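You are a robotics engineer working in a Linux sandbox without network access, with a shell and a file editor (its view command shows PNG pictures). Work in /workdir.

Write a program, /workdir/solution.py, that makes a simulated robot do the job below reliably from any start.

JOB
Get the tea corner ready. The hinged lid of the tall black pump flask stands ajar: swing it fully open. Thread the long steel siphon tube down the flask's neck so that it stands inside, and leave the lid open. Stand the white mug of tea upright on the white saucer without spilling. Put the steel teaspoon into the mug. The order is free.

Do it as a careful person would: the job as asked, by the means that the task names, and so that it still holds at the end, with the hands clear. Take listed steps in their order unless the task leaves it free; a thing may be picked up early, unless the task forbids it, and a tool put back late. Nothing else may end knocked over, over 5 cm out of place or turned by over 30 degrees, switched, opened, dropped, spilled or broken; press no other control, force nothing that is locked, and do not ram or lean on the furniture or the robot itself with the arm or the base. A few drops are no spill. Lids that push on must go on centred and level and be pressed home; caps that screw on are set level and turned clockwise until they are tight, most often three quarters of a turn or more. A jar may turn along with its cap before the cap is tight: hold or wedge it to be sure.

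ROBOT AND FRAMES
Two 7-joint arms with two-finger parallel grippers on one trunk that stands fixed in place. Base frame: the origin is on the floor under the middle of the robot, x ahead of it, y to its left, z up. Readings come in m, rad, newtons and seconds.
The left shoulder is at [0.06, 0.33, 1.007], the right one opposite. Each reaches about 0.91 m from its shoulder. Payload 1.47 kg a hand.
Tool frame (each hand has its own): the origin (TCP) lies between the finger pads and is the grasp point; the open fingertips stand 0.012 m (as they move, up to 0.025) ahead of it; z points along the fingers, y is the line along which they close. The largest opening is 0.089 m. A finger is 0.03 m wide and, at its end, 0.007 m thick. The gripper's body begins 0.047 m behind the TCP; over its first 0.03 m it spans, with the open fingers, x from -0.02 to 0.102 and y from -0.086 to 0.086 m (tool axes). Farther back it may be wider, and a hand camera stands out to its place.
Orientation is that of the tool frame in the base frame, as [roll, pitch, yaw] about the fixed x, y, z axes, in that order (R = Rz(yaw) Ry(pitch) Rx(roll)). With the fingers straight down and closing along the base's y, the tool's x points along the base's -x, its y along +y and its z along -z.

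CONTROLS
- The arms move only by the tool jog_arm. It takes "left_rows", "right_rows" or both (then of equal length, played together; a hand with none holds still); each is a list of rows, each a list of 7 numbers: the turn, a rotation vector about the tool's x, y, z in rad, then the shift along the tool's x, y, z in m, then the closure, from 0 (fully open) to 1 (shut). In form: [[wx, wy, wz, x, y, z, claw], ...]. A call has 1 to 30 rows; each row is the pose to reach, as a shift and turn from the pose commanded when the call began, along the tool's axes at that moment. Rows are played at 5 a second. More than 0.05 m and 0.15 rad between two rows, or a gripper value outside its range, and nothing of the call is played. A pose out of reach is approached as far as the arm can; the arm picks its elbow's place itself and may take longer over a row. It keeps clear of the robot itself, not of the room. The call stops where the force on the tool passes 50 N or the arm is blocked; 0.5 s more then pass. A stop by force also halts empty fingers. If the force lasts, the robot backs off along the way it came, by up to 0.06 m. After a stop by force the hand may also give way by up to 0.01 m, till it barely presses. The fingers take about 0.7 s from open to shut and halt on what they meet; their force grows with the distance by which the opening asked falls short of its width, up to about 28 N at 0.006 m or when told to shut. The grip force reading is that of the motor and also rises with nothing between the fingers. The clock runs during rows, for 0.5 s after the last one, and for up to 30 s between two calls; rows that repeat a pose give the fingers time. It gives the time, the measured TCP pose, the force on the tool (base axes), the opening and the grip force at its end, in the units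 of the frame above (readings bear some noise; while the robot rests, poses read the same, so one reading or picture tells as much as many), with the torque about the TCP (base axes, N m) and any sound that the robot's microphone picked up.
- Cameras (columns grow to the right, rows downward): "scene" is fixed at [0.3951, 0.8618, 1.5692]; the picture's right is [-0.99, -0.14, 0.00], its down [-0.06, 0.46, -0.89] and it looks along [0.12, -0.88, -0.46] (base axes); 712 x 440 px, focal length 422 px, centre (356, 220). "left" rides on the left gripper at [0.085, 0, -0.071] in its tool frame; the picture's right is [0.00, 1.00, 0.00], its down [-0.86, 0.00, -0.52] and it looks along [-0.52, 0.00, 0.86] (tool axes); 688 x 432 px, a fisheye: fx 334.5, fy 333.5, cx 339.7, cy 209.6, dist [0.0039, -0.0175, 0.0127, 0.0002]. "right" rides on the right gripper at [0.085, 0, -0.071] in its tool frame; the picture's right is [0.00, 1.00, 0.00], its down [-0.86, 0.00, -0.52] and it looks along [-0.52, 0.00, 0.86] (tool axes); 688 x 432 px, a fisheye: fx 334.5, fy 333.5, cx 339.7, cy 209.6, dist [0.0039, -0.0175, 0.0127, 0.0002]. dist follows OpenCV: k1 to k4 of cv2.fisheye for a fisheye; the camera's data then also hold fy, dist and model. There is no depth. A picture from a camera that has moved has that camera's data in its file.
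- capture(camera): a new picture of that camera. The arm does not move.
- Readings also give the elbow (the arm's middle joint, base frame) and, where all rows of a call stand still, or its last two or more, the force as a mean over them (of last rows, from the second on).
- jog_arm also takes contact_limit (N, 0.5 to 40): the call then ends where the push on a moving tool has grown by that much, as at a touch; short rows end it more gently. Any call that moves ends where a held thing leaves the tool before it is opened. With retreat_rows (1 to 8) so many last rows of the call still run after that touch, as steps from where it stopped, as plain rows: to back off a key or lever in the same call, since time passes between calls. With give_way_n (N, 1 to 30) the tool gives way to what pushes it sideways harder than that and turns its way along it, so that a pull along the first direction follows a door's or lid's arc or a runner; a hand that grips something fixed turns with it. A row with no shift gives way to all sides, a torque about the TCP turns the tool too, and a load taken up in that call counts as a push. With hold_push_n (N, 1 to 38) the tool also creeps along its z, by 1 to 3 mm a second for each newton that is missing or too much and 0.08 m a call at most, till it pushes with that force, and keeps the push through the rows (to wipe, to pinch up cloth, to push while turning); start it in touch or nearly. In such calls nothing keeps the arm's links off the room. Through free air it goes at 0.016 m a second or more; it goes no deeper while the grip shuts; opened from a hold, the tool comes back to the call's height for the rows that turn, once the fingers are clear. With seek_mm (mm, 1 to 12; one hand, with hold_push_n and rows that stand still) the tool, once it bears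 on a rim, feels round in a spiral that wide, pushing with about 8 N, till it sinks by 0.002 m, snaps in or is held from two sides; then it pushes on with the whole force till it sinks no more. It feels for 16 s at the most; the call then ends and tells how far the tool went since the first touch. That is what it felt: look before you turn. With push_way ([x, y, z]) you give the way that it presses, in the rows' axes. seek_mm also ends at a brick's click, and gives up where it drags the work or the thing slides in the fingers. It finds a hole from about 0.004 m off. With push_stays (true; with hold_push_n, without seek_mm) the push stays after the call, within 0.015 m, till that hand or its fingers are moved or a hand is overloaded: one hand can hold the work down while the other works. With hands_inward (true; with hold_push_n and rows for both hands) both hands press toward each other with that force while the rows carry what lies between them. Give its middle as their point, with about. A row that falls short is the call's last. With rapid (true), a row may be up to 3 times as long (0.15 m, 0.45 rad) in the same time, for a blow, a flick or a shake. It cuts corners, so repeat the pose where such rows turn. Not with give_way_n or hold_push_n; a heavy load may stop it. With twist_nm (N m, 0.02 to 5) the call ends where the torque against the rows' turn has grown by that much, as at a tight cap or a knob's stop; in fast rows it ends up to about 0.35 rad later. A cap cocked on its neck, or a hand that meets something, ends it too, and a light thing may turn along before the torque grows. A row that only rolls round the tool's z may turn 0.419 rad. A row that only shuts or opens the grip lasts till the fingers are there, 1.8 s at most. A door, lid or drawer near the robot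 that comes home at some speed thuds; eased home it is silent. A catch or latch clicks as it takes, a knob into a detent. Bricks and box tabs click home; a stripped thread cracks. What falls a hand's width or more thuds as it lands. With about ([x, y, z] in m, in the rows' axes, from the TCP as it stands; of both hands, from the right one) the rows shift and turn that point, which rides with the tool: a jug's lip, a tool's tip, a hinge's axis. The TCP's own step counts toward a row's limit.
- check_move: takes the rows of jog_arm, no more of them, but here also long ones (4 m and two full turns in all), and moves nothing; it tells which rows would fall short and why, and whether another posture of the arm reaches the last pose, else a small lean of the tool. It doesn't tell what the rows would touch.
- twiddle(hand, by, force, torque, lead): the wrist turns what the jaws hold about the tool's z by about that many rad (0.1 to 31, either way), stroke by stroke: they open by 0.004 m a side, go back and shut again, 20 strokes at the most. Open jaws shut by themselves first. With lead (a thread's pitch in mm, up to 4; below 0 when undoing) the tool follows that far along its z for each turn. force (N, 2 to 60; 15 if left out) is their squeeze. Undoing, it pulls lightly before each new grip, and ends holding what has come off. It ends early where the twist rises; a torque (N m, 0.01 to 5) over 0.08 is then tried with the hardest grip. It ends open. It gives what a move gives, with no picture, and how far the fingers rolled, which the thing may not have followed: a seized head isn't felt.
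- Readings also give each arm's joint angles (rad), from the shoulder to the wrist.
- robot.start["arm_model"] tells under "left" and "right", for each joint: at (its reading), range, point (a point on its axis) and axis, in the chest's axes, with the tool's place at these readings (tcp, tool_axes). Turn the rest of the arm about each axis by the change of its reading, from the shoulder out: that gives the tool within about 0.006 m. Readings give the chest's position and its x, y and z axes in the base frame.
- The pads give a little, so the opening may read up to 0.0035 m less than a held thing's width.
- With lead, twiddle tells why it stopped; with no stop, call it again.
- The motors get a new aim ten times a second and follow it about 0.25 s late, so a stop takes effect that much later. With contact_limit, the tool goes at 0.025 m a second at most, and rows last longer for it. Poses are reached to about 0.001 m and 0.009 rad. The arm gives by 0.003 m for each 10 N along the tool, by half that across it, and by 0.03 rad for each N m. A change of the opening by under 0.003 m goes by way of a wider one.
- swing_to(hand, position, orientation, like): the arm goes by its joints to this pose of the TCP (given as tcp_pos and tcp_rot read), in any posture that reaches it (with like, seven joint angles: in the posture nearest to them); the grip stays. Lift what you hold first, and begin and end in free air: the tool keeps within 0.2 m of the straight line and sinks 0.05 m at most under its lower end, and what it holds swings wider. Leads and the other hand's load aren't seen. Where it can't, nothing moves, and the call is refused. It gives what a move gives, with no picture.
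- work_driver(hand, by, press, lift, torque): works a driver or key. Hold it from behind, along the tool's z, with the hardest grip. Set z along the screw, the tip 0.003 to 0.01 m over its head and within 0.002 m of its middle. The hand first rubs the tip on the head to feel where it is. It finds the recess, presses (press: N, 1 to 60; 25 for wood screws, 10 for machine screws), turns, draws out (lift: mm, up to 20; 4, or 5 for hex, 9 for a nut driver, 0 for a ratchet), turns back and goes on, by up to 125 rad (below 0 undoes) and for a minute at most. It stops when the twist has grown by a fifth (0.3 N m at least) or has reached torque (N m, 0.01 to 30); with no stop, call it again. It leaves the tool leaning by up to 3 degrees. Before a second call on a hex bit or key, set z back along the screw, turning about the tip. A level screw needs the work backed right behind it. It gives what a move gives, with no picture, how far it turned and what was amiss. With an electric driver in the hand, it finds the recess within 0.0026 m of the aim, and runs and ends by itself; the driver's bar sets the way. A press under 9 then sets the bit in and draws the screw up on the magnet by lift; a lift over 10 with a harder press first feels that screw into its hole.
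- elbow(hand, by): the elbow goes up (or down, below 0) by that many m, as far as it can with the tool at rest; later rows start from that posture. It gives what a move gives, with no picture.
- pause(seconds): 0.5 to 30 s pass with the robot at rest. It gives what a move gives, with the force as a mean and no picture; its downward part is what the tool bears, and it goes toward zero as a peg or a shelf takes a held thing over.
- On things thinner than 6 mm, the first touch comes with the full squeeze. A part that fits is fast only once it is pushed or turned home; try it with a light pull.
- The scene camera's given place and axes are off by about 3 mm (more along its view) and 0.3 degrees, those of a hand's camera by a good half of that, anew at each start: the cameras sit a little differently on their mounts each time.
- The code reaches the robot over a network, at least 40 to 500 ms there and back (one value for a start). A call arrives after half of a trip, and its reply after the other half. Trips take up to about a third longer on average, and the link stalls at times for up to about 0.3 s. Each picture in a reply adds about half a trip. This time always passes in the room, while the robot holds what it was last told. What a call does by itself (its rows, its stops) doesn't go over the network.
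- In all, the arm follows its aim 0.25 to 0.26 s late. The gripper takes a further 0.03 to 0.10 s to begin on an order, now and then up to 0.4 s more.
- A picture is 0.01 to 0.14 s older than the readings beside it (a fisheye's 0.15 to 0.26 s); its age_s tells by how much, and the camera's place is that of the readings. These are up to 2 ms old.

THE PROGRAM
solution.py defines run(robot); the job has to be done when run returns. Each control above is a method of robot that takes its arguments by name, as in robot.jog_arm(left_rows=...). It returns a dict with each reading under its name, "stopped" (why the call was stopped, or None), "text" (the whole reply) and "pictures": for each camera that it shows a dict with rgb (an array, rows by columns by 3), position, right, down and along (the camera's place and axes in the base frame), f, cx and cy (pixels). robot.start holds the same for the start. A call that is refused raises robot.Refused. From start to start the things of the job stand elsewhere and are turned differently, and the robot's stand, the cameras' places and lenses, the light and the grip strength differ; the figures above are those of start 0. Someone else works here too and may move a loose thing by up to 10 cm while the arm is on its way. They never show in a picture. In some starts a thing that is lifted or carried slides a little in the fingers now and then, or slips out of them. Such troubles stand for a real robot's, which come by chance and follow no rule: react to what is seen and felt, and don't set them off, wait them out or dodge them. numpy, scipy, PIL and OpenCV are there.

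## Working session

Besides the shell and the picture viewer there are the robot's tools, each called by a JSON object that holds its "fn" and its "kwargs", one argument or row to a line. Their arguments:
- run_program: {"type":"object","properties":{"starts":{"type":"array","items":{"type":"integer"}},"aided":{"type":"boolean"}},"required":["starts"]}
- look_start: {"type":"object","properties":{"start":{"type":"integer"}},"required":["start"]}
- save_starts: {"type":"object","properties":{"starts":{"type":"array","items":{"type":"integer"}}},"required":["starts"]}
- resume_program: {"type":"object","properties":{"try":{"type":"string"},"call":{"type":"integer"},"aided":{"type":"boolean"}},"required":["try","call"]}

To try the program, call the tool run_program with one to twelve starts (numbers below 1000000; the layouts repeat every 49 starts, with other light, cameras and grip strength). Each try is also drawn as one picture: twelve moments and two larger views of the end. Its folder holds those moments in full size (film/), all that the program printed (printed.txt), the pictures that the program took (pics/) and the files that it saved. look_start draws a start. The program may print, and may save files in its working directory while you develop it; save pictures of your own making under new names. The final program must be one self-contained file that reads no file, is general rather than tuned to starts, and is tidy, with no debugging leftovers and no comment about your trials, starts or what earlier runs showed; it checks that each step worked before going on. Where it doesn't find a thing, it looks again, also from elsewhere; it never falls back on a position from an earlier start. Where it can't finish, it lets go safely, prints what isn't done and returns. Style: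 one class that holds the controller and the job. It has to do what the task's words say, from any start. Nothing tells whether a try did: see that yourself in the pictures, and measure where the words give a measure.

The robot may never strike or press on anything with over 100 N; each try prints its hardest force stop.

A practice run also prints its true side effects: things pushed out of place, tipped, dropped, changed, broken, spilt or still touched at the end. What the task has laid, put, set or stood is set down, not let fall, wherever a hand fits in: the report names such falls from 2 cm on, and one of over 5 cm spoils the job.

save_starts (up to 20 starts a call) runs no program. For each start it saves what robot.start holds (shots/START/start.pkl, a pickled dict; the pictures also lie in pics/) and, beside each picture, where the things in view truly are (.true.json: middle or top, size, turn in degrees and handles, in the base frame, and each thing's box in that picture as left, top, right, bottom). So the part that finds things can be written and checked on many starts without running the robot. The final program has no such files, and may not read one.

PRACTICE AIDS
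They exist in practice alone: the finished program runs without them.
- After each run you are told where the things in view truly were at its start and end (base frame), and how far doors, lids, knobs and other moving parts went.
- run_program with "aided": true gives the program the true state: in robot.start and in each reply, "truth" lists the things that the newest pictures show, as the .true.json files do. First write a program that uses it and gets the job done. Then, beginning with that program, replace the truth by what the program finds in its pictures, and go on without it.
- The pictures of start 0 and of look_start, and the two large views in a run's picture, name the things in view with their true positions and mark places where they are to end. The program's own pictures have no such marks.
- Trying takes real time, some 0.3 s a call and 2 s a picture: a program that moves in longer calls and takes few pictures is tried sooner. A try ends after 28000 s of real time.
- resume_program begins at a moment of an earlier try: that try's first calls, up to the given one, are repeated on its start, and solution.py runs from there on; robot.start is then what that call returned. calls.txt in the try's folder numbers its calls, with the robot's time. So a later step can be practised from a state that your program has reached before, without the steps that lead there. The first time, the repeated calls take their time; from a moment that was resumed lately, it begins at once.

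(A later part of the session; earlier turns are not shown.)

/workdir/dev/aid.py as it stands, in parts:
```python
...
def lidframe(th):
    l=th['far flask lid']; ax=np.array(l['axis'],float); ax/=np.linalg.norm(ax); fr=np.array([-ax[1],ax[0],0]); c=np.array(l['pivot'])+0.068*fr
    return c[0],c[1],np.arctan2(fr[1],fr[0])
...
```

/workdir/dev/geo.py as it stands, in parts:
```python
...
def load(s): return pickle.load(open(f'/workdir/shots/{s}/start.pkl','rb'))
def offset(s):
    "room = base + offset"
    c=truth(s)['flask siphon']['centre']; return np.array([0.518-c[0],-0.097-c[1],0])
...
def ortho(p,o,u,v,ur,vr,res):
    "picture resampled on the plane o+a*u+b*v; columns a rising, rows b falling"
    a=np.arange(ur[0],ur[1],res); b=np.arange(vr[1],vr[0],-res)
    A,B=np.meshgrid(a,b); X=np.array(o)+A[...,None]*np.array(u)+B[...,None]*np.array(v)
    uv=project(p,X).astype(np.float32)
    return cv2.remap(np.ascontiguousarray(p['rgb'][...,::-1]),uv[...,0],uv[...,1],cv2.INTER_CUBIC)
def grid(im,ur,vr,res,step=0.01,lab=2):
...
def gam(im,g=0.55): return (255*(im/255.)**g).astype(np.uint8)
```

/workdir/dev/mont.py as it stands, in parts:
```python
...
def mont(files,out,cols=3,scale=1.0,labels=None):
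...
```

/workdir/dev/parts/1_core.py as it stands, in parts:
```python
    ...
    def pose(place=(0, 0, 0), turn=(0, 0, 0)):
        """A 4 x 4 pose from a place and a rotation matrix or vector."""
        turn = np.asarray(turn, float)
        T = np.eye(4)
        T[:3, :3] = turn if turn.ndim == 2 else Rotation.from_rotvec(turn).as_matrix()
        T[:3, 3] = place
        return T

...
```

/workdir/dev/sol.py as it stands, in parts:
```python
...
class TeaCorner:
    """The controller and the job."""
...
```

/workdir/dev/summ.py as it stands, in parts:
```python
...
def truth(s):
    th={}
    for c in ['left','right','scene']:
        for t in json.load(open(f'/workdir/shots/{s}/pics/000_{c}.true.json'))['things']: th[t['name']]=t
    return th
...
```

```bash
cd /workdir && ls dev dev/parts runs && cat dev/parts/0_head.py
```

```text
dev:
__pycache__
aid.py
build.py
ctl.py
geo.py
kin.py
mont.py
ov.py
parts
sol.py
summ.py

dev/parts:
0_head.py
1_core.py

runs:
004_start0
005_start0
006_start0
007_start9
008_start9
009_start0
"""Gets the tea corner ready: lid open, siphon in the flask, mug on the saucer, spoon in the mug."""
import cv2
import numpy as np
from scipy.optimize import minimize
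from scipy.spatial.transform import Rotation

HANDS = ("left", "right")
X, Y, Z = np.eye(3)
COUNTER = 0.900

# The kitchen's fittings, measured from the corner where the counter's front edge meets the side wall.
# A box is (x0, x1, y0, y1, z0, z1), a post is (x, y, radius, z0, z1).
ROOM_BOXES = {
    "counter": [(0.0, 0.7, 0.0, 2.5, 0.0, COUNTER)],
    "walls": [(-1.5, 0.8, -0.3, -0.015, 0.0, 2.6), (0.0, 0.7, -0.1, 0.005, 0.0, 0.985), (0.56, 0.9, -0.3, 2.5, 0.0, 2.6)],
    "cabinet": [(-0.03, 0.7, -0.1, 0.335, 1.497, 2.6)],
    "tap": [(0.40, 0.6, 0.82, 1.17, COUNTER, 1.26)],
}
ROOM_POSTS = {
    "bottles": [(0.376, 0.534, 0.044, COUNTER, 1.13), (0.376, 0.534, 0.025, 1.13, 1.197),
                (0.453, 0.608, 0.044, COUNTER, 1.197), (0.523, 0.503, 0.044, COUNTER, 1.197),
                (0.478, 0.700, 0.056, COUNTER, 1.125)],
}

# Balls that enclose the right arm, stretched upright: (link, x, y, z from the shoulder, radius).
ARM_BALLS = np.array([
    (1, 0, .095, 0, .055), (1, 0, .09, .12, .052), (1, 0, .045, .125, .054), (1, 0, 0, .14, .056),
    (1, 0, 0, .19, .052), (2, .02, 0, .24, .052), (2, .052, 0, .293, .056), (2, .052, -.045, .293, .05),
    (3, .052, -.09, .293, .05), (3, .012, -.095, .335, .044), (3, -.025, -.085, .38, .048),
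    (3, -.025, -.04, .385, .048), (3, -.025, 0, .40, .05), (3, -.025, 0, .45, .046),
    (4, -.025, 0, .50, .046), (4, -.025, -.04, .54, .044), (4, -.025, -.075, .585, .04),
    (4, -.025, -.07, .635, .046), (5, -.025, -.03, .635, .044), (5, -.025, 0, .635, .046),
    (5, -.065, 0, .635, .046)])
# Balls that enclose the gripper's body, its camera and the wrist's end, in the tool frame.
HAND_BALLS = np.array([
    (0, 0, -.07, .024), (0, .028, -.07, .024), (0, -.028, -.07, .024), (0, .022, -.10, .035),
    (0, -.022, -.10, .035), (0, .014, -.135, .04), (0, -.014, -.135, .04), (0, 0, -.165, .044),
    (0, 0, -.205, .044), (0, 0, -.25, .048), (.089, 0, -.088, .026), (.055, 0, -.11, .016),
    (-.044, 0, -.112, .032)])
CAMERA_AT = np.array([0.085, 0.0, -0.071])
CAMERA_ALONG = np.array([-0.518, 0.0, 0.855])
WIDEST = 0.089


class Trouble(Exception):
    """A step did not go as it should."""


class TeaCorner:
    """The controller and the job."""
```

```bash
cd /workdir && cat dev/parts/1_core.py
```

```text
    def __init__(self, robot):
        self.robot = robot
        self.now = robot.start
        self.rng = np.random.default_rng(0)
        self.chest = np.array(self.now["chest position"], float)
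        self.chain = {hand: self.read_chain(hand) for hand in HANDS}
        self.aim = {hand: self.tool(hand) for hand in HANDS}
        self.claw = {hand: 0.0 for hand in HANDS}
        self.load = {hand: np.zeros((0, 4)) for hand in HANDS}
        self.solids = {}
        self.trunk = [self.post(-0.10, 0.0, 0.035, 0.7, 1.55), self.box(-0.14, 0.01, -0.09, 0.09, 1.49, 1.60),
                      self.box(-0.17, 0.17, -0.48, 0.48, 0.0, 0.745)]

    # ---------------------------------------------------------------- geometry

    @staticmethod
    def unit(v):
        v = np.asarray(v, float)
        return v / np.linalg.norm(v, axis=-1, keepdims=True)

    @staticmethod
    def bearing(angle):
        return np.stack([np.cos(angle), np.sin(angle), np.zeros_like(angle, float)], -1)

    @staticmethod
    def pose(place=(0, 0, 0), turn=(0, 0, 0)):
        """A 4 x 4 pose from a place and a rotation matrix or vector."""
        turn = np.asarray(turn, float)
        T = np.eye(4)
        T[:3, :3] = turn if turn.ndim == 2 else Rotation.from_rotvec(turn).as_matrix()
        T[:3, 3] = place
        return T

    @classmethod
    def facing(cls, heading, pitch, roll=0.0):
        """Tool axes with the fingers at this heading and pitch below level; at no roll the camera is beneath."""
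        z = cls.bearing(heading) * np.cos(pitch) - Z * np.sin(pitch)
        x = -cls.bearing(heading) * np.sin(pitch) - Z * np.cos(pitch)
        return np.stack([x, np.cross(z, x), z], 1) @ Rotation.from_rotvec(roll * Z).as_matrix()

    @staticmethod
    def shifted(T, by):
        T = np.array(T, float)
        T[..., :3, 3] += by
        return T

    @staticmethod
    def carry(T, points):
        """Points of a pose's own frame, in the base frame."""
        return np.asarray(points, float) @ np.swapaxes(T[..., :3, :3], -1, -2) + (
            T[..., None, :3, 3] if T.ndim > 2 else T[:3, 3])

    @staticmethod
    def apart(A, B):
        """Distance and angle between two poses."""
        cosine = (np.trace(A[:3, :3].T @ B[:3, :3]) - 1) / 2
        return np.linalg.norm(A[:3, 3] - B[:3, 3]), np.arccos(np.clip(cosine, -1, 1))

    @classmethod
    def between(cls, A, B, count):
        """Evenly spaced poses after A, ending at B."""
        turn = Rotation.from_matrix(A[:3, :3].T @ B[:3, :3]).as_rotvec()
        part = np.arange(1, count + 1)[:, None] / count
        poses = np.tile(np.eye(4), (count, 1, 1))
        poses[:, :3, :3] = A[:3, :3] @ Rotation.from_rotvec(part * turn).as_matrix()
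        poses[:, :3, 3] = A[:3, 3] + part * (B[:3, 3] - A[:3, 3])
        return poses

    @classmethod
    def trace(cls, poses, step, turn):
        """The way through these poses in short steps, without its first pose."""
        parts = []
        for A, B in zip(poses[:-1], poses[1:]):
            distance, angle = cls.apart(A, B)
            parts.append(cls.between(A, B, int(np.ceil(max(distance / step, angle / turn, 1.0) - 1e-6))))
        return np.concatenate(parts)

    # ---------------------------------------------------------------- solids to keep clear of

    @classmethod
    def box(cls, x0, x1, y0, y1, z0, z1, frame=np.eye(4)):
        low, high = np.array([x0, y0, z0]), np.array([x1, y1, z1])
        return frame @ cls.pose((low + high) / 2), (high - low) / 2

    @classmethod
    def post(cls, x, y, radius, z0, z1, frame=np.eye(4)):
        return frame @ cls.pose((x, y, (z0 + z1) / 2)), np.array([radius, (z1 - z0) / 2])

    @staticmethod
    def gap(solids, centres, radii):
        """Each ball's distance to the nearest solid."""
        least = np.full(centres.shape[:-1], 9.0)
        for frame, half in solids:
            local = (centres - frame[:3, 3]) @ frame[:3, :3]
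            if len(half) == 2:
                parts = [np.hypot(local[..., 0], local[..., 1]) - half[0], np.abs(local[..., 2]) - half[1]]
            else:
                parts = [np.abs(local[..., k]) - half[k] for k in range(3)]
            outside = np.sqrt(sum(np.maximum(part, 0) ** 2 for part in parts))
            least = np.minimum(least, outside + np.minimum(np.maximum.reduce(parts), 0))
        return least - radii

    def scenery(self, skip=()):
        return [solid for name, solids in self.solids.items() if name not in skip for solid in solids]

    def furnish(self, corner):
        self.corner = np.array([corner[0], corner[1], 0.0])
        frame = self.pose(self.corner)
        for name, boxes in ROOM_BOXES.items():
            self.solids[name] = [self.box(*sizes, frame) for sizes in boxes]
        for name, posts in ROOM_POSTS.items():
            self.solids[name] = [self.post(*sizes, frame) for sizes in posts]

    # ---------------------------------------------------------------- the arms' model

    def read_chain(self, hand):
        """The arm's joint axes, tool pose and balls with all joints at zero."""
        model = self.now["arm_model"][hand]
        chain = {"points": np.array(model["point"]) + self.chest, "axes": self.unit(model["axis"]),
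                 "range": np.array(model["range"])}
        links = self.links(chain, -np.array([model["at"]]))[0]
        chain["tool"] = links[6] @ self.pose(np.array(model["tcp"]) + self.chest,
                                             Rotation.from_matrix(np.array(model["tool_axes"]).T).as_matrix())
        chain["points"] = np.array([self.carry(link, point) for link, point in zip(links, chain["points"])])
        chain["axes"] = np.array([link[:3, :3] @ axis for link, axis in zip(links, chain["axes"])])
        chain["balls"] = chain["points"][0] + ARM_BALLS[:, 1:4] * (1, 1 if hand == "right" else -1, 1)
        return chain

    @staticmethod
    def links(chain, q):
        """How far each link has moved from the chain's own posture, for rows of joint angles."""
        moved, links = np.eye(4), []
        for k, (axis, point) in enumerate(zip(chain["axes"], chain["points"])):
            cross = np.cross(np.eye(3), axis)
            angle = q[:, k, None, None]
            step = np.zeros((len(q), 4, 4))
            step[:, :3, :3] = np.eye(3) + np.sin(angle) * cross + (1 - np.cos(angle)) * (cross @ cross)
            step[:, :3, 3] = point - step[:, :3, :3] @ point
            step[:, 3, 3] = 1
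            moved = moved @ step
            links.append(moved)
        return np.stack(links, 1)

    def tool_at(self, hand, q):
        return self.links(self.chain[hand], np.atleast_2d(q))[:, 6] @ self.chain[hand]["tool"]

    def solve(self, hand, q, goals, rounds):
        """Joint angles for the goals by least joint motion, as the arm itself finds them, and which are met."""
        chain = self.chain[hand]
        for k in range(rounds + 1):
            links = self.links(chain, q)
            tool = links[:, 6] @ chain["tool"]
            turn = Rotation.from_matrix(goals[:, :3, :3] @ np.swapaxes(tool[:, :3, :3], 1, 2)).as_rotvec()
            error = np.concatenate([goals[:, :3, 3] - tool[:, :3, 3], turn], 1)
            met = np.linalg.norm(error, axis=1) < 5e-4
            if k == rounds or met.all():
                return q, met
            axes = np.einsum("nkij,kj->nki", links[..., :3, :3], chain["axes"])
            points = np.einsum("nkij,kj->nki", links[..., :3, :3], chain["points"]) + links[..., :3, 3]
            Jt = np.concatenate([np.cross(axes, tool[:, None, :3, 3] - points), axes], 2)
            step = (Jt @ np.linalg.solve(np.swapaxes(Jt, 1, 2) @ Jt + 2e-4 * np.eye(6), error[..., None]))[..., 0]
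            step *= np.minimum(1, 0.5 / (np.abs(step).max(1, keepdims=True) + 1e-9))
            q = np.clip(q + step, chain["range"][:, 0], chain["range"][:, 1])

    def follow(self, hand, q, ways):
        """The postures that arms starting at q pass through along their ways, and which ways can be followed."""
        postures, good = [], np.ones(len(q), bool)
        for k in range(ways.shape[1]):
            after, met = self.solve(hand, q, ways[:, k], 5)
            good &= met & (np.abs(after - q).max(1) < 0.6)
            q = after
            postures.append(q)
        return np.stack(postures, 1), good

    def slack(self, hand, q):
        """How far the joints are from their ends, and the elbow from being stretched."""
        limits = self.chain[hand]["range"]
        return np.minimum(np.minimum(q - limits[:, 0], limits[:, 1] - q).min(-1), q[..., 3] - 0.50)

    @staticmethod
    def fingertip(opening):
        """How far the fingertips stand ahead of the TCP at this opening."""
        return 0.025 - 0.013 * (opening / WIDEST) ** 2

    def finger_balls(self, opening):
        tip, half = self.fingertip(opening), opening / 2
        balls = [(x, side * (half + 0.004 + 0.002 * (k > 0)), tip - 0.005 - 0.012 * k, 0.0065 + 0.001 * (k > 0))
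                 for side in (-1, 1) for x in (-0.0095, 0.0095) for k in range(4)]
        balls += [(0, side * (half + out), tip - back, 0.017) for side in (-1, 1)
                  for out, back in ((0.014, 0.055), (0.025, 0.072))]
        return np.array(balls)

    def hand_balls(self, hand, opening=None):
        opening = self.opening(hand) if opening is None else opening
        return np.concatenate([HAND_BALLS, self.finger_balls(opening), self.load[hand]])

    def hand_gap(self, poses, balls, solids):
        return self.gap(solids, self.carry(poses, balls[:, :3]), balls[:, 3]).min(-1)

    def arm_balls(self, hand, q):
        chain = self.chain[hand]
        links = self.links(chain, q)
        moved = links[:, ARM_BALLS[:, 0].astype(int)]
        centres = np.einsum("nkij,kj->nki", moved[..., :3, :3], chain["balls"]) + moved[..., :3, 3]
        return centres, links[:, 6] @ chain["tool"]

    def arm_gap(self, hand, q, balls, solids):
        """The arm's least distance to the solids, and that of arm and hand to the robot itself."""
        arm, tool = self.arm_balls(hand, q)
        grip = self.carry(tool, balls[:, :3])
        centres, radii = np.concatenate([arm, grip], 1), np.r_[ARM_BALLS[:, 4], balls[:, 3]]
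        other = self.other(hand)
        far, far_tool = self.arm_balls(other, self.joints(other)[None])
        far_grip = self.hand_balls(other)
        far = np.concatenate([far[0], self.carry(far_tool[0], far_grip[:, :3])])
        squares = (centres ** 2).sum(-1)[..., None] + (far ** 2).sum(-1) - 2 * centres @ far.T
        to_other = (np.sqrt(np.maximum(squares, 0)) - np.r_[ARM_BALLS[:, 4], far_grip[:, 3]]).min(-1) - radii
        column = [self.post(*self.chain[side]["points"][0, :2], 0.065, 0.7, 1.06) for side in HANDS]
        near = ARM_BALLS[:, 0] < 4
        to_own = np.linalg.norm(grip[:, :, None] - arm[:, None, near], axis=-1) - ARM_BALLS[near, 4]
        lens = np.linalg.norm(grip[:, 10, None] - arm[:, ~near], axis=-1) - ARM_BALLS[~near, 4] - HAND_BALLS[10, 3]
        body = np.minimum.reduce([
            to_other.min(1), self.gap(self.trunk, centres, radii).min(1) - 0.01,
            self.gap(column, centres[:, 5:], radii[5:]).min(1), (to_own.min(-1) - balls[:, 3]).min(1),
            lens.min(1) + 0.01])
        return np.minimum(self.gap(solids, arm, ARM_BALLS[:, 4]).min(1), body - 0.015), tool

    # ---------------------------------------------------------------- planning

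    def rate(self, hand, along, balls):
        """The worth of runs of postures, from the room and the joint travel that they leave; -inf if unsafe."""
        count, length = along.shape[:2]
        room = self.arm_gap(hand, along.reshape(-1, 7), balls, self.scenery())[0].reshape(count, length).min(1)
        slack = self.slack(hand, along).min(1)
        worth = np.minimum(room, 0.035) / 0.035 + np.minimum(slack, 0.35) / 0.35
        return np.where((room > 0.003) & (slack > 0.04), worth, -np.inf)

    def postures(self, hand, ways, balls, seeds=12):
        """First postures from which the arm can follow these tool ways: the ways' indices, postures and worths."""
        limits = self.chain[hand]["range"]
        q = self.rng.uniform(limits[:, 0] * 0.8, limits[:, 1] * 0.8, (len(ways), seeds, 7))
        q[:, :seeds // 2] = self.joints(hand) + self.rng.normal(0, 0.5, (len(ways), seeds // 2, 7))
        q[:, 0] = self.joints(hand)
        index = np.repeat(np.arange(len(ways)), seeds)
        q, met = self.solve(hand, q.reshape(-1, 7), ways[index, 0], 25)
        met &= self.slack(hand, q) > 0.04
        met[met] = np.isfinite(self.rate(hand, q[met, None], balls))
        along, good = self.follow(hand, q[met], ways[index[met]])
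        index, along = index[met][good], along[good]
        worth = self.rate(hand, along, balls)
        good = np.isfinite(worth)
        return index[good], along[good, 0], worth[good]

    def guides(self, hand, goals, spread, skip):
        """Tool ways to the goal postures, each by way of a random posture, and which run through free air."""
        start, balls = self.joints(hand), self.hand_balls(hand)
        bend = self.rng.normal(0, 1, (len(goals), 1, 7)) * spread * self.rng.random((len(goals), 1, 1))
        part = np.linspace(0, 1, 41)[None, :, None]
        q = start + part * (goals[:, None] - start) + bend * np.sin(np.pi * part) ** 0.7 * (part < 1)
        poses = self.tool_at(hand, q.reshape(-1, 7)).reshape(len(goals), -1, 4, 4)
        gaps = self.hand_gap(poses, balls, self.scenery(skip))
        places = poses[..., :3, 3]
        need = np.minimum.reduce([np.full(gaps.shape, 0.025)] + [
            gaps[:, [end]] - 0.003 + 0.2 * np.linalg.norm(places - places[:, [end]], axis=-1) for end in (0, -1)])
        return poses, (gaps >= need).all(1), np.linalg.norm(np.diff(q, axis=1), axis=-1).sum(1)

    def plan(self, hand, ways, merit=0.0, balls=None, skip=()):
        """Picks one of the tool ways and a free route to its start: (worth, way's index, route), or None."""
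        balls = self.hand_balls(hand) if balls is None else balls
        merit = np.broadcast_to(merit, len(ways))
        index, goals, worth = self.postures(hand, ways, balls, seeds=int(np.clip(900 // len(ways), 12, 80)))
        worth = worth + merit[index] - 0.1 * np.linalg.norm(goals - self.joints(hand), axis=1)
        order, best = np.argsort(-worth), None
        for spread, pool in ((0.0, 60), (0.4, 30), (0.8, 60), (1.2, 200)) if len(order) else ():
            picked = self.rng.choice(order[:pool], 150) if spread else order[:pool]
            routes, free, length = self.guides(hand, goals[picked], spread, skip)
            picked, routes, length = picked[free][:60], routes[free][:60, 1:], length[free][:60]
            along, good = self.follow(hand, np.tile(self.joints(hand), (len(picked), 1)),
                                      np.concatenate([routes, ways[index[picked], 1:]], 1))
            if good.any():
                picked, routes, length, along = picked[good], routes[good], length[good], along[good]
                value = (self.rate(hand, along[:, routes.shape[1] - 1:], balls) + merit[index[picked]] - 0.1 * length
                         + 0.4 * (self.rate(hand, along[:, 5:routes.shape[1]:2], self.hand_balls(hand)) - 2))
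                k = int(np.argmax(value))
                if np.isfinite(value[k]) and (best is None or value[k] > best[0]):
                    best = value[k], index[picked[k]], routes[k]
            if best is not None and best[0] > worth.max() - 0.3 - 0.5 * spread:
                break
        return best

    def can_follow(self, hand, poses):
        """Whether the arm can move straight through these poses from where it is."""
        way = self.trace([self.aim[hand], *poses], 0.02, 0.1)
        along, good = self.follow(hand, self.joints(hand)[None], way[None])
        return good[0] and self.arm_gap(hand, along[0], self.hand_balls(hand), self.scenery())[0].min() > -0.004

    # ---------------------------------------------------------------- readings and moves

    @staticmethod
    def other(hand):
        return "left" if hand == "right" else "right"

    def tool(self, hand):
        return self.pose(self.now[hand + "_tcp_pos"], Rotation.from_euler("xyz", self.now[hand + "_tcp_rot"]).as_matrix())

    def joints(self, hand):
        return np.array(self.now[hand + "_joint angles"], float)

    def opening(self, hand):
        return float(self.now[hand + "_opening"])

    def settle(self, hand, reply, aim):
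        """Takes a move's readings; tells whether the hand got where it was sent."""
        self.now = reply
        distance, angle = self.apart(aim, self.tool(hand))
        close = not reply["stopped"] and distance < 0.004 and angle < 0.03
        self.aim[hand] = aim if close else self.tool(hand)
        return not reply["stopped"] and distance < 0.012 and angle < 0.08

    def jog(self, hand, poses, step=0.03, turn=0.12, **options):
        """Moves the tool straight from pose to pose; tells whether it arrived without a stop."""
        way = self.trace([self.aim[hand], *poses], step, turn)
        for part in np.array_split(way, int(np.ceil(len(way) / 30))):
            own = np.linalg.inv(self.aim[hand]) @ part
            rows = np.c_[Rotation.from_matrix(own[:, :3, :3]).as_rotvec(), own[:, :3, 3],
                         np.full(len(own), self.claw[hand])]
            if not self.settle(hand, self.robot.jog_arm(**{hand + "_rows": rows.tolist()}, **options), part[-1]):
                return False
        return True

    def set_fingers(self, hand, opening):
        self.claw[hand] = float(np.clip(1 - opening / WIDEST, 0, 1))
        self.jog(hand, [self.aim[hand]] * 2)

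    def move(self, hand, poses, step=0.03, turn=0.12):
        if not self.jog(hand, poses, step, turn):
            raise Trouble(f"the {hand} hand did not get where it was sent ({self.now['stopped'] or 'out of reach'})")

    def travel(self, hand, route, step=0.04, turn=0.13):
        """Follows a planned route, leaving out poses that lie too close together."""
        kept = [self.aim[hand]]
        for pose, after in zip(route[:-1], route[1:]):
            distance, angle = self.apart(kept[-1], after)
            if distance > step or angle > turn:
                kept.append(pose)
        self.move(hand, kept[1:] + [route[-1]], step, turn)
```

```bash
cd /workdir && cat dev/aid.py dev/geo.py dev/summ.py dev/build.py dev/mont.py; cat solution.py
```

```text
import sys,pickle,time,numpy as np
sys.path.insert(0,'/workdir/dev')
from sol import *
np.set_printoptions(precision=3,suppress=True,linewidth=170)
from summ import truth
class Spy:
    def __init__(s,r,verbose=True): s._r=r; s.start=r.start; s.Refused=r.Refused; s.log=[]; s.pics=[]; s.verbose=verbose; s.last=r.start; s.n=0
    def __getattr__(s,name):
        f=getattr(s._r,name)
        def g(**kw):
            t=time.time(); r=f(**kw); s.n+=1
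            if name=='capture':
                p=r['pictures'][kw['camera']]; p=dict(p); p['truth']=r.get('truth'); p['name']=kw['camera']; p['read']={k:v for k,v in s.last.items() if k not in('pictures','text')}; s.pics.append(p)
            elif name!='check_move':
                s.last=r; s.log.append((name,kw,{k:v for k,v in r.items() if k!='pictures'}))
                h=kw.get('hand') or ('left' if 'left_rows' in kw else 'right')
                extra=[l for l in r['text'].split('\n') if not l.startswith(('left_','right_','time_s','chest')) and 'joints allow' not in l]
                if s.verbose: print(s.n,name,h,'t',r['time_s'],r[h+'_tcp_pos'],'F',r[h+'_ft_force'],'w',r[h+'_opening'],r[h+'_grip_force'],('dq',(np.array(r[h+'_joint angles'])-kw['like']).round(2).tolist()) if 'like' in kw else '',r['stopped'] or '',extra or '','%.1fs'%(time.time()-t))
            return r
        return g
    def save(s,name='exp.pkl'): pickle.dump({'log':s.log,'pics':s.pics,'start':s.start},open(name,'wb'))
def which(robot):
    import json
    p=robot.start['pictures']['scene']['position']; best=None
    import os
    return int(os.getcwd().split('start')[-1].split('_')[0])%49
def lidframe(th):
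    l=th['far flask lid']; ax=np.array(l['axis'],float); ax/=np.linalg.norm(ax); fr=np.array([-ax[1],ax[0],0]); c=np.array(l['pivot'])+0.068*fr
    return c[0],c[1],np.arctan2(fr[1],fr[0])
def corner_of(s):
    c=truth(s)['flask siphon']['centre']; return np.array([0.40+c[0]-0.518,-0.47+c[1]+0.097])
import numpy as np,pickle,json,cv2
from summ import truth
def load(s): return pickle.load(open(f'/workdir/shots/{s}/start.pkl','rb'))
def offset(s):
    "room = base + offset"
    c=truth(s)['flask siphon']['centre']; return np.array([0.518-c[0],-0.097-c[1],0])
def axes(p): return np.array([p['right'],p['down'],p['along']],float)
def project(p,X):
    X=np.asarray(X,float); Q=(X-np.asarray(p['position']))@axes(p).T
    if p.get('model')=='fisheye':
        r=np.hypot(Q[...,0],Q[...,1])+1e-12; th=np.arctan2(r,Q[...,2]); k=p['dist']; t2=th*th
        d=th*(1+t2*(k[0]+t2*(k[1]+t2*(k[2]+t2*k[3]))))
        return np.stack([p['cx']+p['f']*d*Q[...,0]/r,p['cy']+p['fy']*d*Q[...,1]/r],-1)
    return np.stack([p['cx']+p['f']*Q[...,0]/Q[...,2],p['cy']+p['f']*Q[...,1]/Q[...,2]],-1)
def ray(p,uv):
    uv=np.asarray(uv,float); x=(uv[...,0]-p['cx'])/p['f']; y=(uv[...,1]-p['cy'])/p.get('fy',p['f'])
    if p.get('model')=='fisheye':
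        d=np.hypot(x,y)+1e-12; th=d.copy(); k=p['dist']
        for _ in range(8):
            t2=th*th; th=d/(1+t2*(k[0]+t2*(k[1]+t2*(k[2]+t2*k[3]))))
        Q=np.stack([np.sin(th)*x/d,np.sin(th)*y/d,np.cos(th)],-1)
    else:
        Q=np.stack([x,y,np.ones_like(x)],-1); Q/=np.linalg.norm(Q,axis=-1,keepdims=True)
    return Q@axes(p)
def tri(obs):
    A=np.zeros((3,3));b=np.zeros(3)
    for o,d in obs:
        M=np.eye(3)-np.outer(d,d);A+=M;b+=M@o
    X=np.linalg.solve(A,b)
    return X,[float(np.linalg.norm(np.cross(X-o,d))) for o,d in obs]
def onz(p,uv,z):
    d=ray(p,uv);o=np.asarray(p['position']);return o+d*((z-o[2])/d[...,2])[...,None]
def ortho(p,o,u,v,ur,vr,res):
    "picture resampled on the plane o+a*u+b*v; columns a rising, rows b falling"
    a=np.arange(ur[0],ur[1],res); b=np.arange(vr[1],vr[0],-res)
    A,B=np.meshgrid(a,b); X=np.array(o)+A[...,None]*np.array(u)+B[...,None]*np.array(v)
    uv=project(p,X).astype(np.float32)
    return cv2.remap(np.ascontiguousarray(p['rgb'][...,::-1]),uv[...,0],uv[...,1],cv2.INTER_CUBIC)
def grid(im,ur,vr,res,step=0.01,lab=2):
    im=im.copy(); o=im.copy()
    for k in range(int(np.ceil(ur[0]/step)),int(ur[1]/step)+1):
        x=int(round((k*step-ur[0])/res)); cv2.line(o,(x,0),(x,im.shape[0]),(0,255,0) if k%lab==0 else (0,128,0),1)
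    for k in range(int(np.ceil(vr[0]/step)),int(vr[1]/step)+1):
        y=int(round((vr[1]-k*step)/res)); cv2.line(o,(0,y),(im.shape[1],y),(0,255,0) if k%lab==0 else (0,128,0),1)
    im=cv2.addWeighted(im,0.8,o,0.2,0)
    for k in range(int(np.ceil(ur[0]/step)),int(ur[1]/step)+1):
        if k%lab==0: cv2.putText(im,'%d'%round(k*step*1000),(int((k*step-ur[0])/res)+1,im.shape[0]-4),0,0.38,(0,255,255),1)
    for k in range(int(np.ceil(vr[0]/step)),int(vr[1]/step)+1):
        if k%lab==0: cv2.putText(im,'%d'%round(k*step*1000),(1,int((vr[1]-k*step)/res)-1),0,0.38,(0,255,255),1)
    return im
def gam(im,g=0.55): return (255*(im/255.)**g).astype(np.uint8)
import json,pickle,numpy as np,glob
def truth(s):
    th={}
    for c in ['left','right','scene']:
        for t in json.load(open(f'/workdir/shots/{s}/pics/000_{c}.true.json'))['things']: th[t['name']]=t
    return th
if __name__=='__main__':
  for s in range(49):
    th=truth(s)
    d=pickle.load(open(f'shots/{s}/start.pkl','rb'))
    l=th.get('far flask lid'); 
    ax=np.array(l['axis']); fr=np.array([-ax[1],ax[0],0]); c=np.array(l['pivot'])+0.068*fr
    g=lambda n:(th[n]['centre'][:2],th[n]['yaw']) if n in th else None
    print(s,'L',np.round(d['left_tcp_pos'],2),'R',np.round(d['right_tcp_pos'],2),'flask',c[:2].round(3),'front',round(np.degrees(np.arctan2(fr[1],fr[0]))),l['now'],'si',g('flask siphon'),'mug',g('mug'),'sau',g('saucer')[0],'sp',g('teaspoon'))
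import glob,sys
def source(): return ''.join(open(f).read() for f in sorted(glob.glob('/workdir/dev/parts/*.py')))
if __name__=='__main__':
    s=source(); open('/workdir/dev/sol.py','w').write(s)
    if len(sys.argv)>1: open('/workdir/solution.py','w').write(s)
import sys,cv2,numpy as np
def mont(files,out,cols=3,scale=1.0,labels=None):
    ims=[cv2.imread(f) if isinstance(f,str) else f for f in files]
    ims=[cv2.resize(i,None,fx=scale,fy=scale,interpolation=cv2.INTER_AREA if scale<1 else cv2.INTER_CUBIC) for i in ims]
    h=max(i.shape[0] for i in ims);w=max(i.shape[1] for i in ims)
    rows=(len(ims)+cols-1)//cols
    M=np.zeros((rows*h,cols*w,3),np.uint8)
    for k,i in enumerate(ims):
        r,c=divmod(k,cols);M[r*h:r*h+i.shape[0],c*w:c*w+i.shape[1]]=i
        lab=labels[k] if labels else (files[k][-28:] if isinstance(files[k],str) else str(k))
        cv2.putText(M,str(lab),(c*w+5,r*h+16),0,0.5,(0,255,255),1)
    cv2.imwrite(out,M)
if __name__=='__main__':
    mont(sys.argv[4:],sys.argv[1],int(sys.argv[2]),float(sys.argv[3]))
import sys
sys.path.insert(0,'/workdir/dev')
from aid import *
def run(robot):
    s=which(robot); th=truth(s); r=Spy(robot); c=TeaCorner(r); c.furnish(corner_of(s))
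    x,y,yaw=lidframe(th); F=c.pose((x,y,0),yaw*Z)
    c.solids['flask']=[c.post(0,0,.14,.9,1.3,F)]
    def go(h,Ts):
        t=time.time(); p=c.plan(h,np.array(Ts)[:,None]); print('plan',time.time()-t,p and p[:2])
        al,_=c.follow(h,c.joints(h)[None],p[2][None]); c.travel(h,p[2]); print('dq',c.joints(h)-al[0,-1],c.joints(h))
    try:
        R=c.facing(np.radians(90),np.pi/2)
        T=c.pose((0.40,-0.1,1.15),R); go('right',[T])
        def view(d):
            Ts=[]
            for roll in (0,np.pi):
                Rl=c.facing(-np.pi/2,0.544 if roll==0 else -0.544,roll); al=Rl@CAMERA_ALONG
                Ts.append(c.pose(T[:3,3]+0.05*Z-d*al-Rl@CAMERA_AT,Rl))
            go('left',Ts)
        view(0.3)
        for w in (0.089,0.06,0.047,0.02,0): c.set_fingers('right',w); r.capture(camera='left'); r.capture(camera='right')
        go('right',[c.pose((0.40,-0.1,1.15),c.facing(0,np.pi/2))]); r.capture(camera='left')
        c.set_fingers('right',0.089); r.capture(camera='left')
    finally: r.save()
```

```bash
cd /workdir && cat > /tmp/a.py <<'E'
import sys; sys.path.insert(0,'/workdir/dev')
from aid import *
from geo import *
from mont import mont
e=pickle.load(open('runs/009_start0/exp.pkl','rb'))
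P=e['pics']; ims=[]
for k in (0,4,8,10,11):
    p=P[k]; rd=p['read']
    T=TeaCorner.pose(rd['right_tcp_pos'],Rotation.from_euler('xyz',rd['right_tcp_rot']).as_matrix())
    u=T[:3,1] if k<10 else T[:3,0]
    ur=(-0.1,0.1) if k<10 else (-0.08,0.12); vr=(-0.04,0.2); res=0.0005
    im=gam(ortho(p,T[:3,3],u,-T[:3,2],ur,vr,res)); ims.append(grid(im,ur,vr,res))
    print(k,p['name'],rd['right_opening'])
mont(ims,'view/m.png',3)
E
python3 /tmp/a.py
```

```text
0 left 0.0889
4 left 0.0469
8 left 0.0002
10 left 0.0002
11 left 0.0887
```

View /workdir/view/m.png

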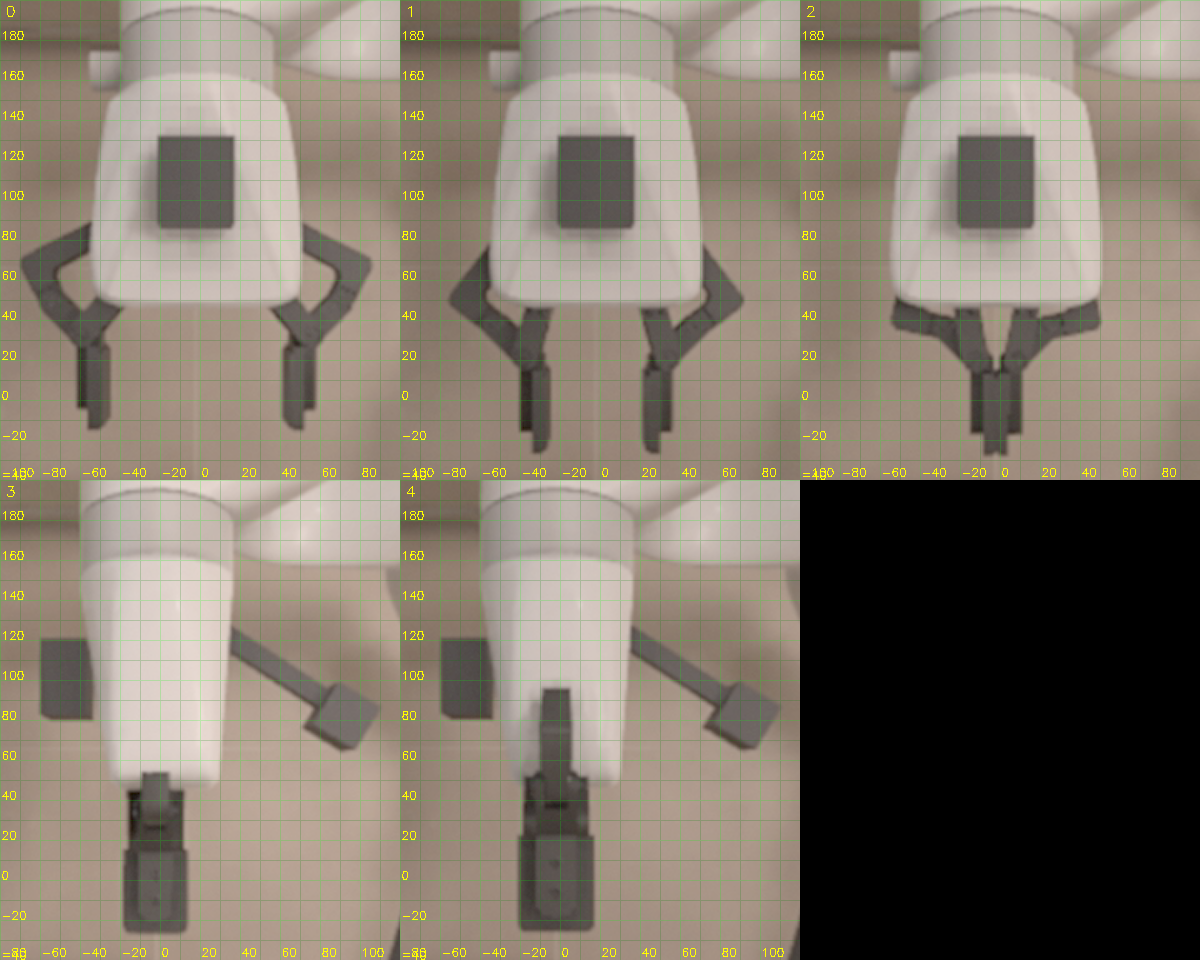

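```bash
cd /workdir && python3 - <<'E'
import sys; sys.path.insert(0,'/workdir/dev')
from aid import *
from geo import *
for k,v in truth(0).items(): print(v)
for s in range(49):
    th=truth(s); x,y,a=lidframe(th); o=offset(s)
    print(s,'off',o[:2].round(2),'flask',np.round([x,y],2),'front',round(np.degrees(a)),end=' | ' if s%2==0 else '\n')
E
```

```text
{'name': 'far flask lid', 'centre': [0.651, -0.247, 1.243], 'handles': [[0.662, -0.174, 1.281]], 'moves': 'turns', 'axis': [0.99, -0.15, 0.0], 'pivot': [0.642, -0.306, 1.179], 'now': 34.3, 'shut_open': [0.0, 95.0], 'box': [298, 124, 346, 153]}
{'name': 'flask siphon', 'centre': [0.518, -0.097, 0.915], 'size': [0.047, 0.047, 0.237], 'yaw': 148.0, 'tilt': 84, 'foot_top_z': [0.877, 0.954], 'box': [352, 238, 374, 301]}
{'name': 'mug', 'centre': [0.716, 0.236, 0.945], 'size': [0.116, 0.077, 0.089], 'yaw': 72.0, 'tilt': 0, 'foot_top_z': [0.9, 0.989], 'handles': [[0.732, 0.284, 0.951]], 'box': [224, 305, 271, 363]}
{'name': 'saucer', 'centre': [0.512, 0.213, 0.911], 'size': [0.162, 0.162, 0.021], 'yaw': -72.0, 'tilt': 0, 'foot_top_z': [0.9, 0.921], 'box': [305, 325, 383, 383]}
{'name': 'teaspoon', 'centre': [0.59, 0.07, 0.907], 'size': [0.14, 0.029, 0.014], 'yaw': 0.0, 'tilt': 0, 'foot_top_z': [0.9, 0.914], 'handles': [[0.571, 0.07, 0.907]], 'box': [294, 302, 351, 314]}
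{'name': 'pump flask', 'centre': [0.654, -0.226, 1.046], 'size': [0.143, 0.244, 0.292], 'yaw': 171.0, 'tilt': 0, 'foot_top_z': [0.9, 1.192], 'handles': [[0.637, -0.337, 1.065]], 'box': [295, 152, 347, 257]}
0 off [0. 0.] flask [ 0.65 -0.24] front 81 | 1 off [0.05 0.  ] flask [ 0.76 -0.25] front -91
2 off [0. 0.] flask [ 0.76 -0.27] front 25 | 3 off [0.15 0.  ] flask [ 0.57 -0.27] front -70
4 off [0.1 0. ] flask [ 0.68 -0.23] front 41 | 5 off [0.1 0. ] flask [ 0.61 -0.13] front 3
6 off [0.1 0. ] flask [ 0.65 -0.2 ] front 43 | 7 off [0. 0.] flask [ 0.7  -0.24] front -78
8 off [0.05 0.  ] flask [ 0.61 -0.18] front -78 | 9 off [0.2  0.35] flask [ 0.61 -0.61] front -168
10 off [0.05 0.  ] flask [ 0.68 -0.2 ] front -54 | 11 off [0.05 0.  ] flask [ 0.71 -0.3 ] front -104
12 off [0.05 0.  ] flask [ 0.62 -0.26] front 87 | 13 off [0. 0.] flask [ 0.74 -0.17] front -148
14 off [0. 0.] flask [ 0.72 -0.28] front -59 | 15 off [0.15 0.  ] flask [ 0.63 -0.25] front -102
16 off [0. 0.] flask [ 0.74 -0.3 ] front 145 | 17 off [0.1  0.05] flask [ 0.66 -0.28] front 174
18 off [0.1 0. ] flask [ 0.61 -0.16] front 71 | 19 off [0.   0.05] flask [ 0.8  -0.23] front -63
20 off [0.15 0.  ] flask [ 0.63 -0.19] front -113 | 21 off [0.1  0.05] flask [ 0.69 -0.27] front -6
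22 off [0.1  0.05] flask [ 0.61 -0.3 ] front 163 | 23 off [0.1  0.05] flask [ 0.63 -0.19] front 10
24 off [0.05 0.  ] flask [ 0.74 -0.16] front -104 | 25 off [0.1 0. ] flask [ 0.54 -0.15] front 88
26 off [0.15 0.1 ] flask [ 0.68 -0.3 ] front 125 | 27 off [0.05 0.  ] flask [ 0.71 -0.28] front 47
28 off [0.15 0.  ] flask [ 0.56 -0.23] front -49 | 29 off [0.05 0.  ] flask [ 0.65 -0.26] front 54
30 off [0.   0.05] flask [ 0.73 -0.24] front -41 | 31 off [0. 0.] flask [ 0.72 -0.2 ] front -63
32 off [0.1 0. ] flask [ 0.71 -0.25] front -86 | 33 off [0.05 0.  ] flask [ 0.68 -0.1 ] front -175
34 off [0.15 0.  ] flask [ 0.66 -0.26] front 38 | 35 off [0.05 0.05] flask [ 0.74 -0.33] front -143
36 off [0.1  0.05] flask [ 0.73 -0.26] front 45 | 37 off [0.15 0.  ] flask [ 0.67 -0.18] front 6
38 off [0.   0.05] flask [ 0.67 -0.23] front 96 | 39 off [0.05 0.  ] flask [ 0.69 -0.24] front 76
40 off [0.1 0. ] flask [ 0.57 -0.14] front -79 | 41 off [0.05 0.  ] flask [ 0.68 -0.19] front -119
42 off [0.1  0.05] flask [ 0.62 -0.21] front 92 | 43 off [0.1 0. ] flask [ 0.64 -0.19] front 137
44 off [0.05 0.  ] flask [ 0.63 -0.25] front -12 | 45 off [0.15 0.  ] flask [ 0.67 -0.18] front -81
46 off [0.1 0. ] flask [ 0.66 -0.27] front 119 | 47 off [0.1  0.05] flask [ 0.63 -0.23] front 167
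48 off [0.1  0.05] flask [ 0.72 -0.27] front 11 | 
```

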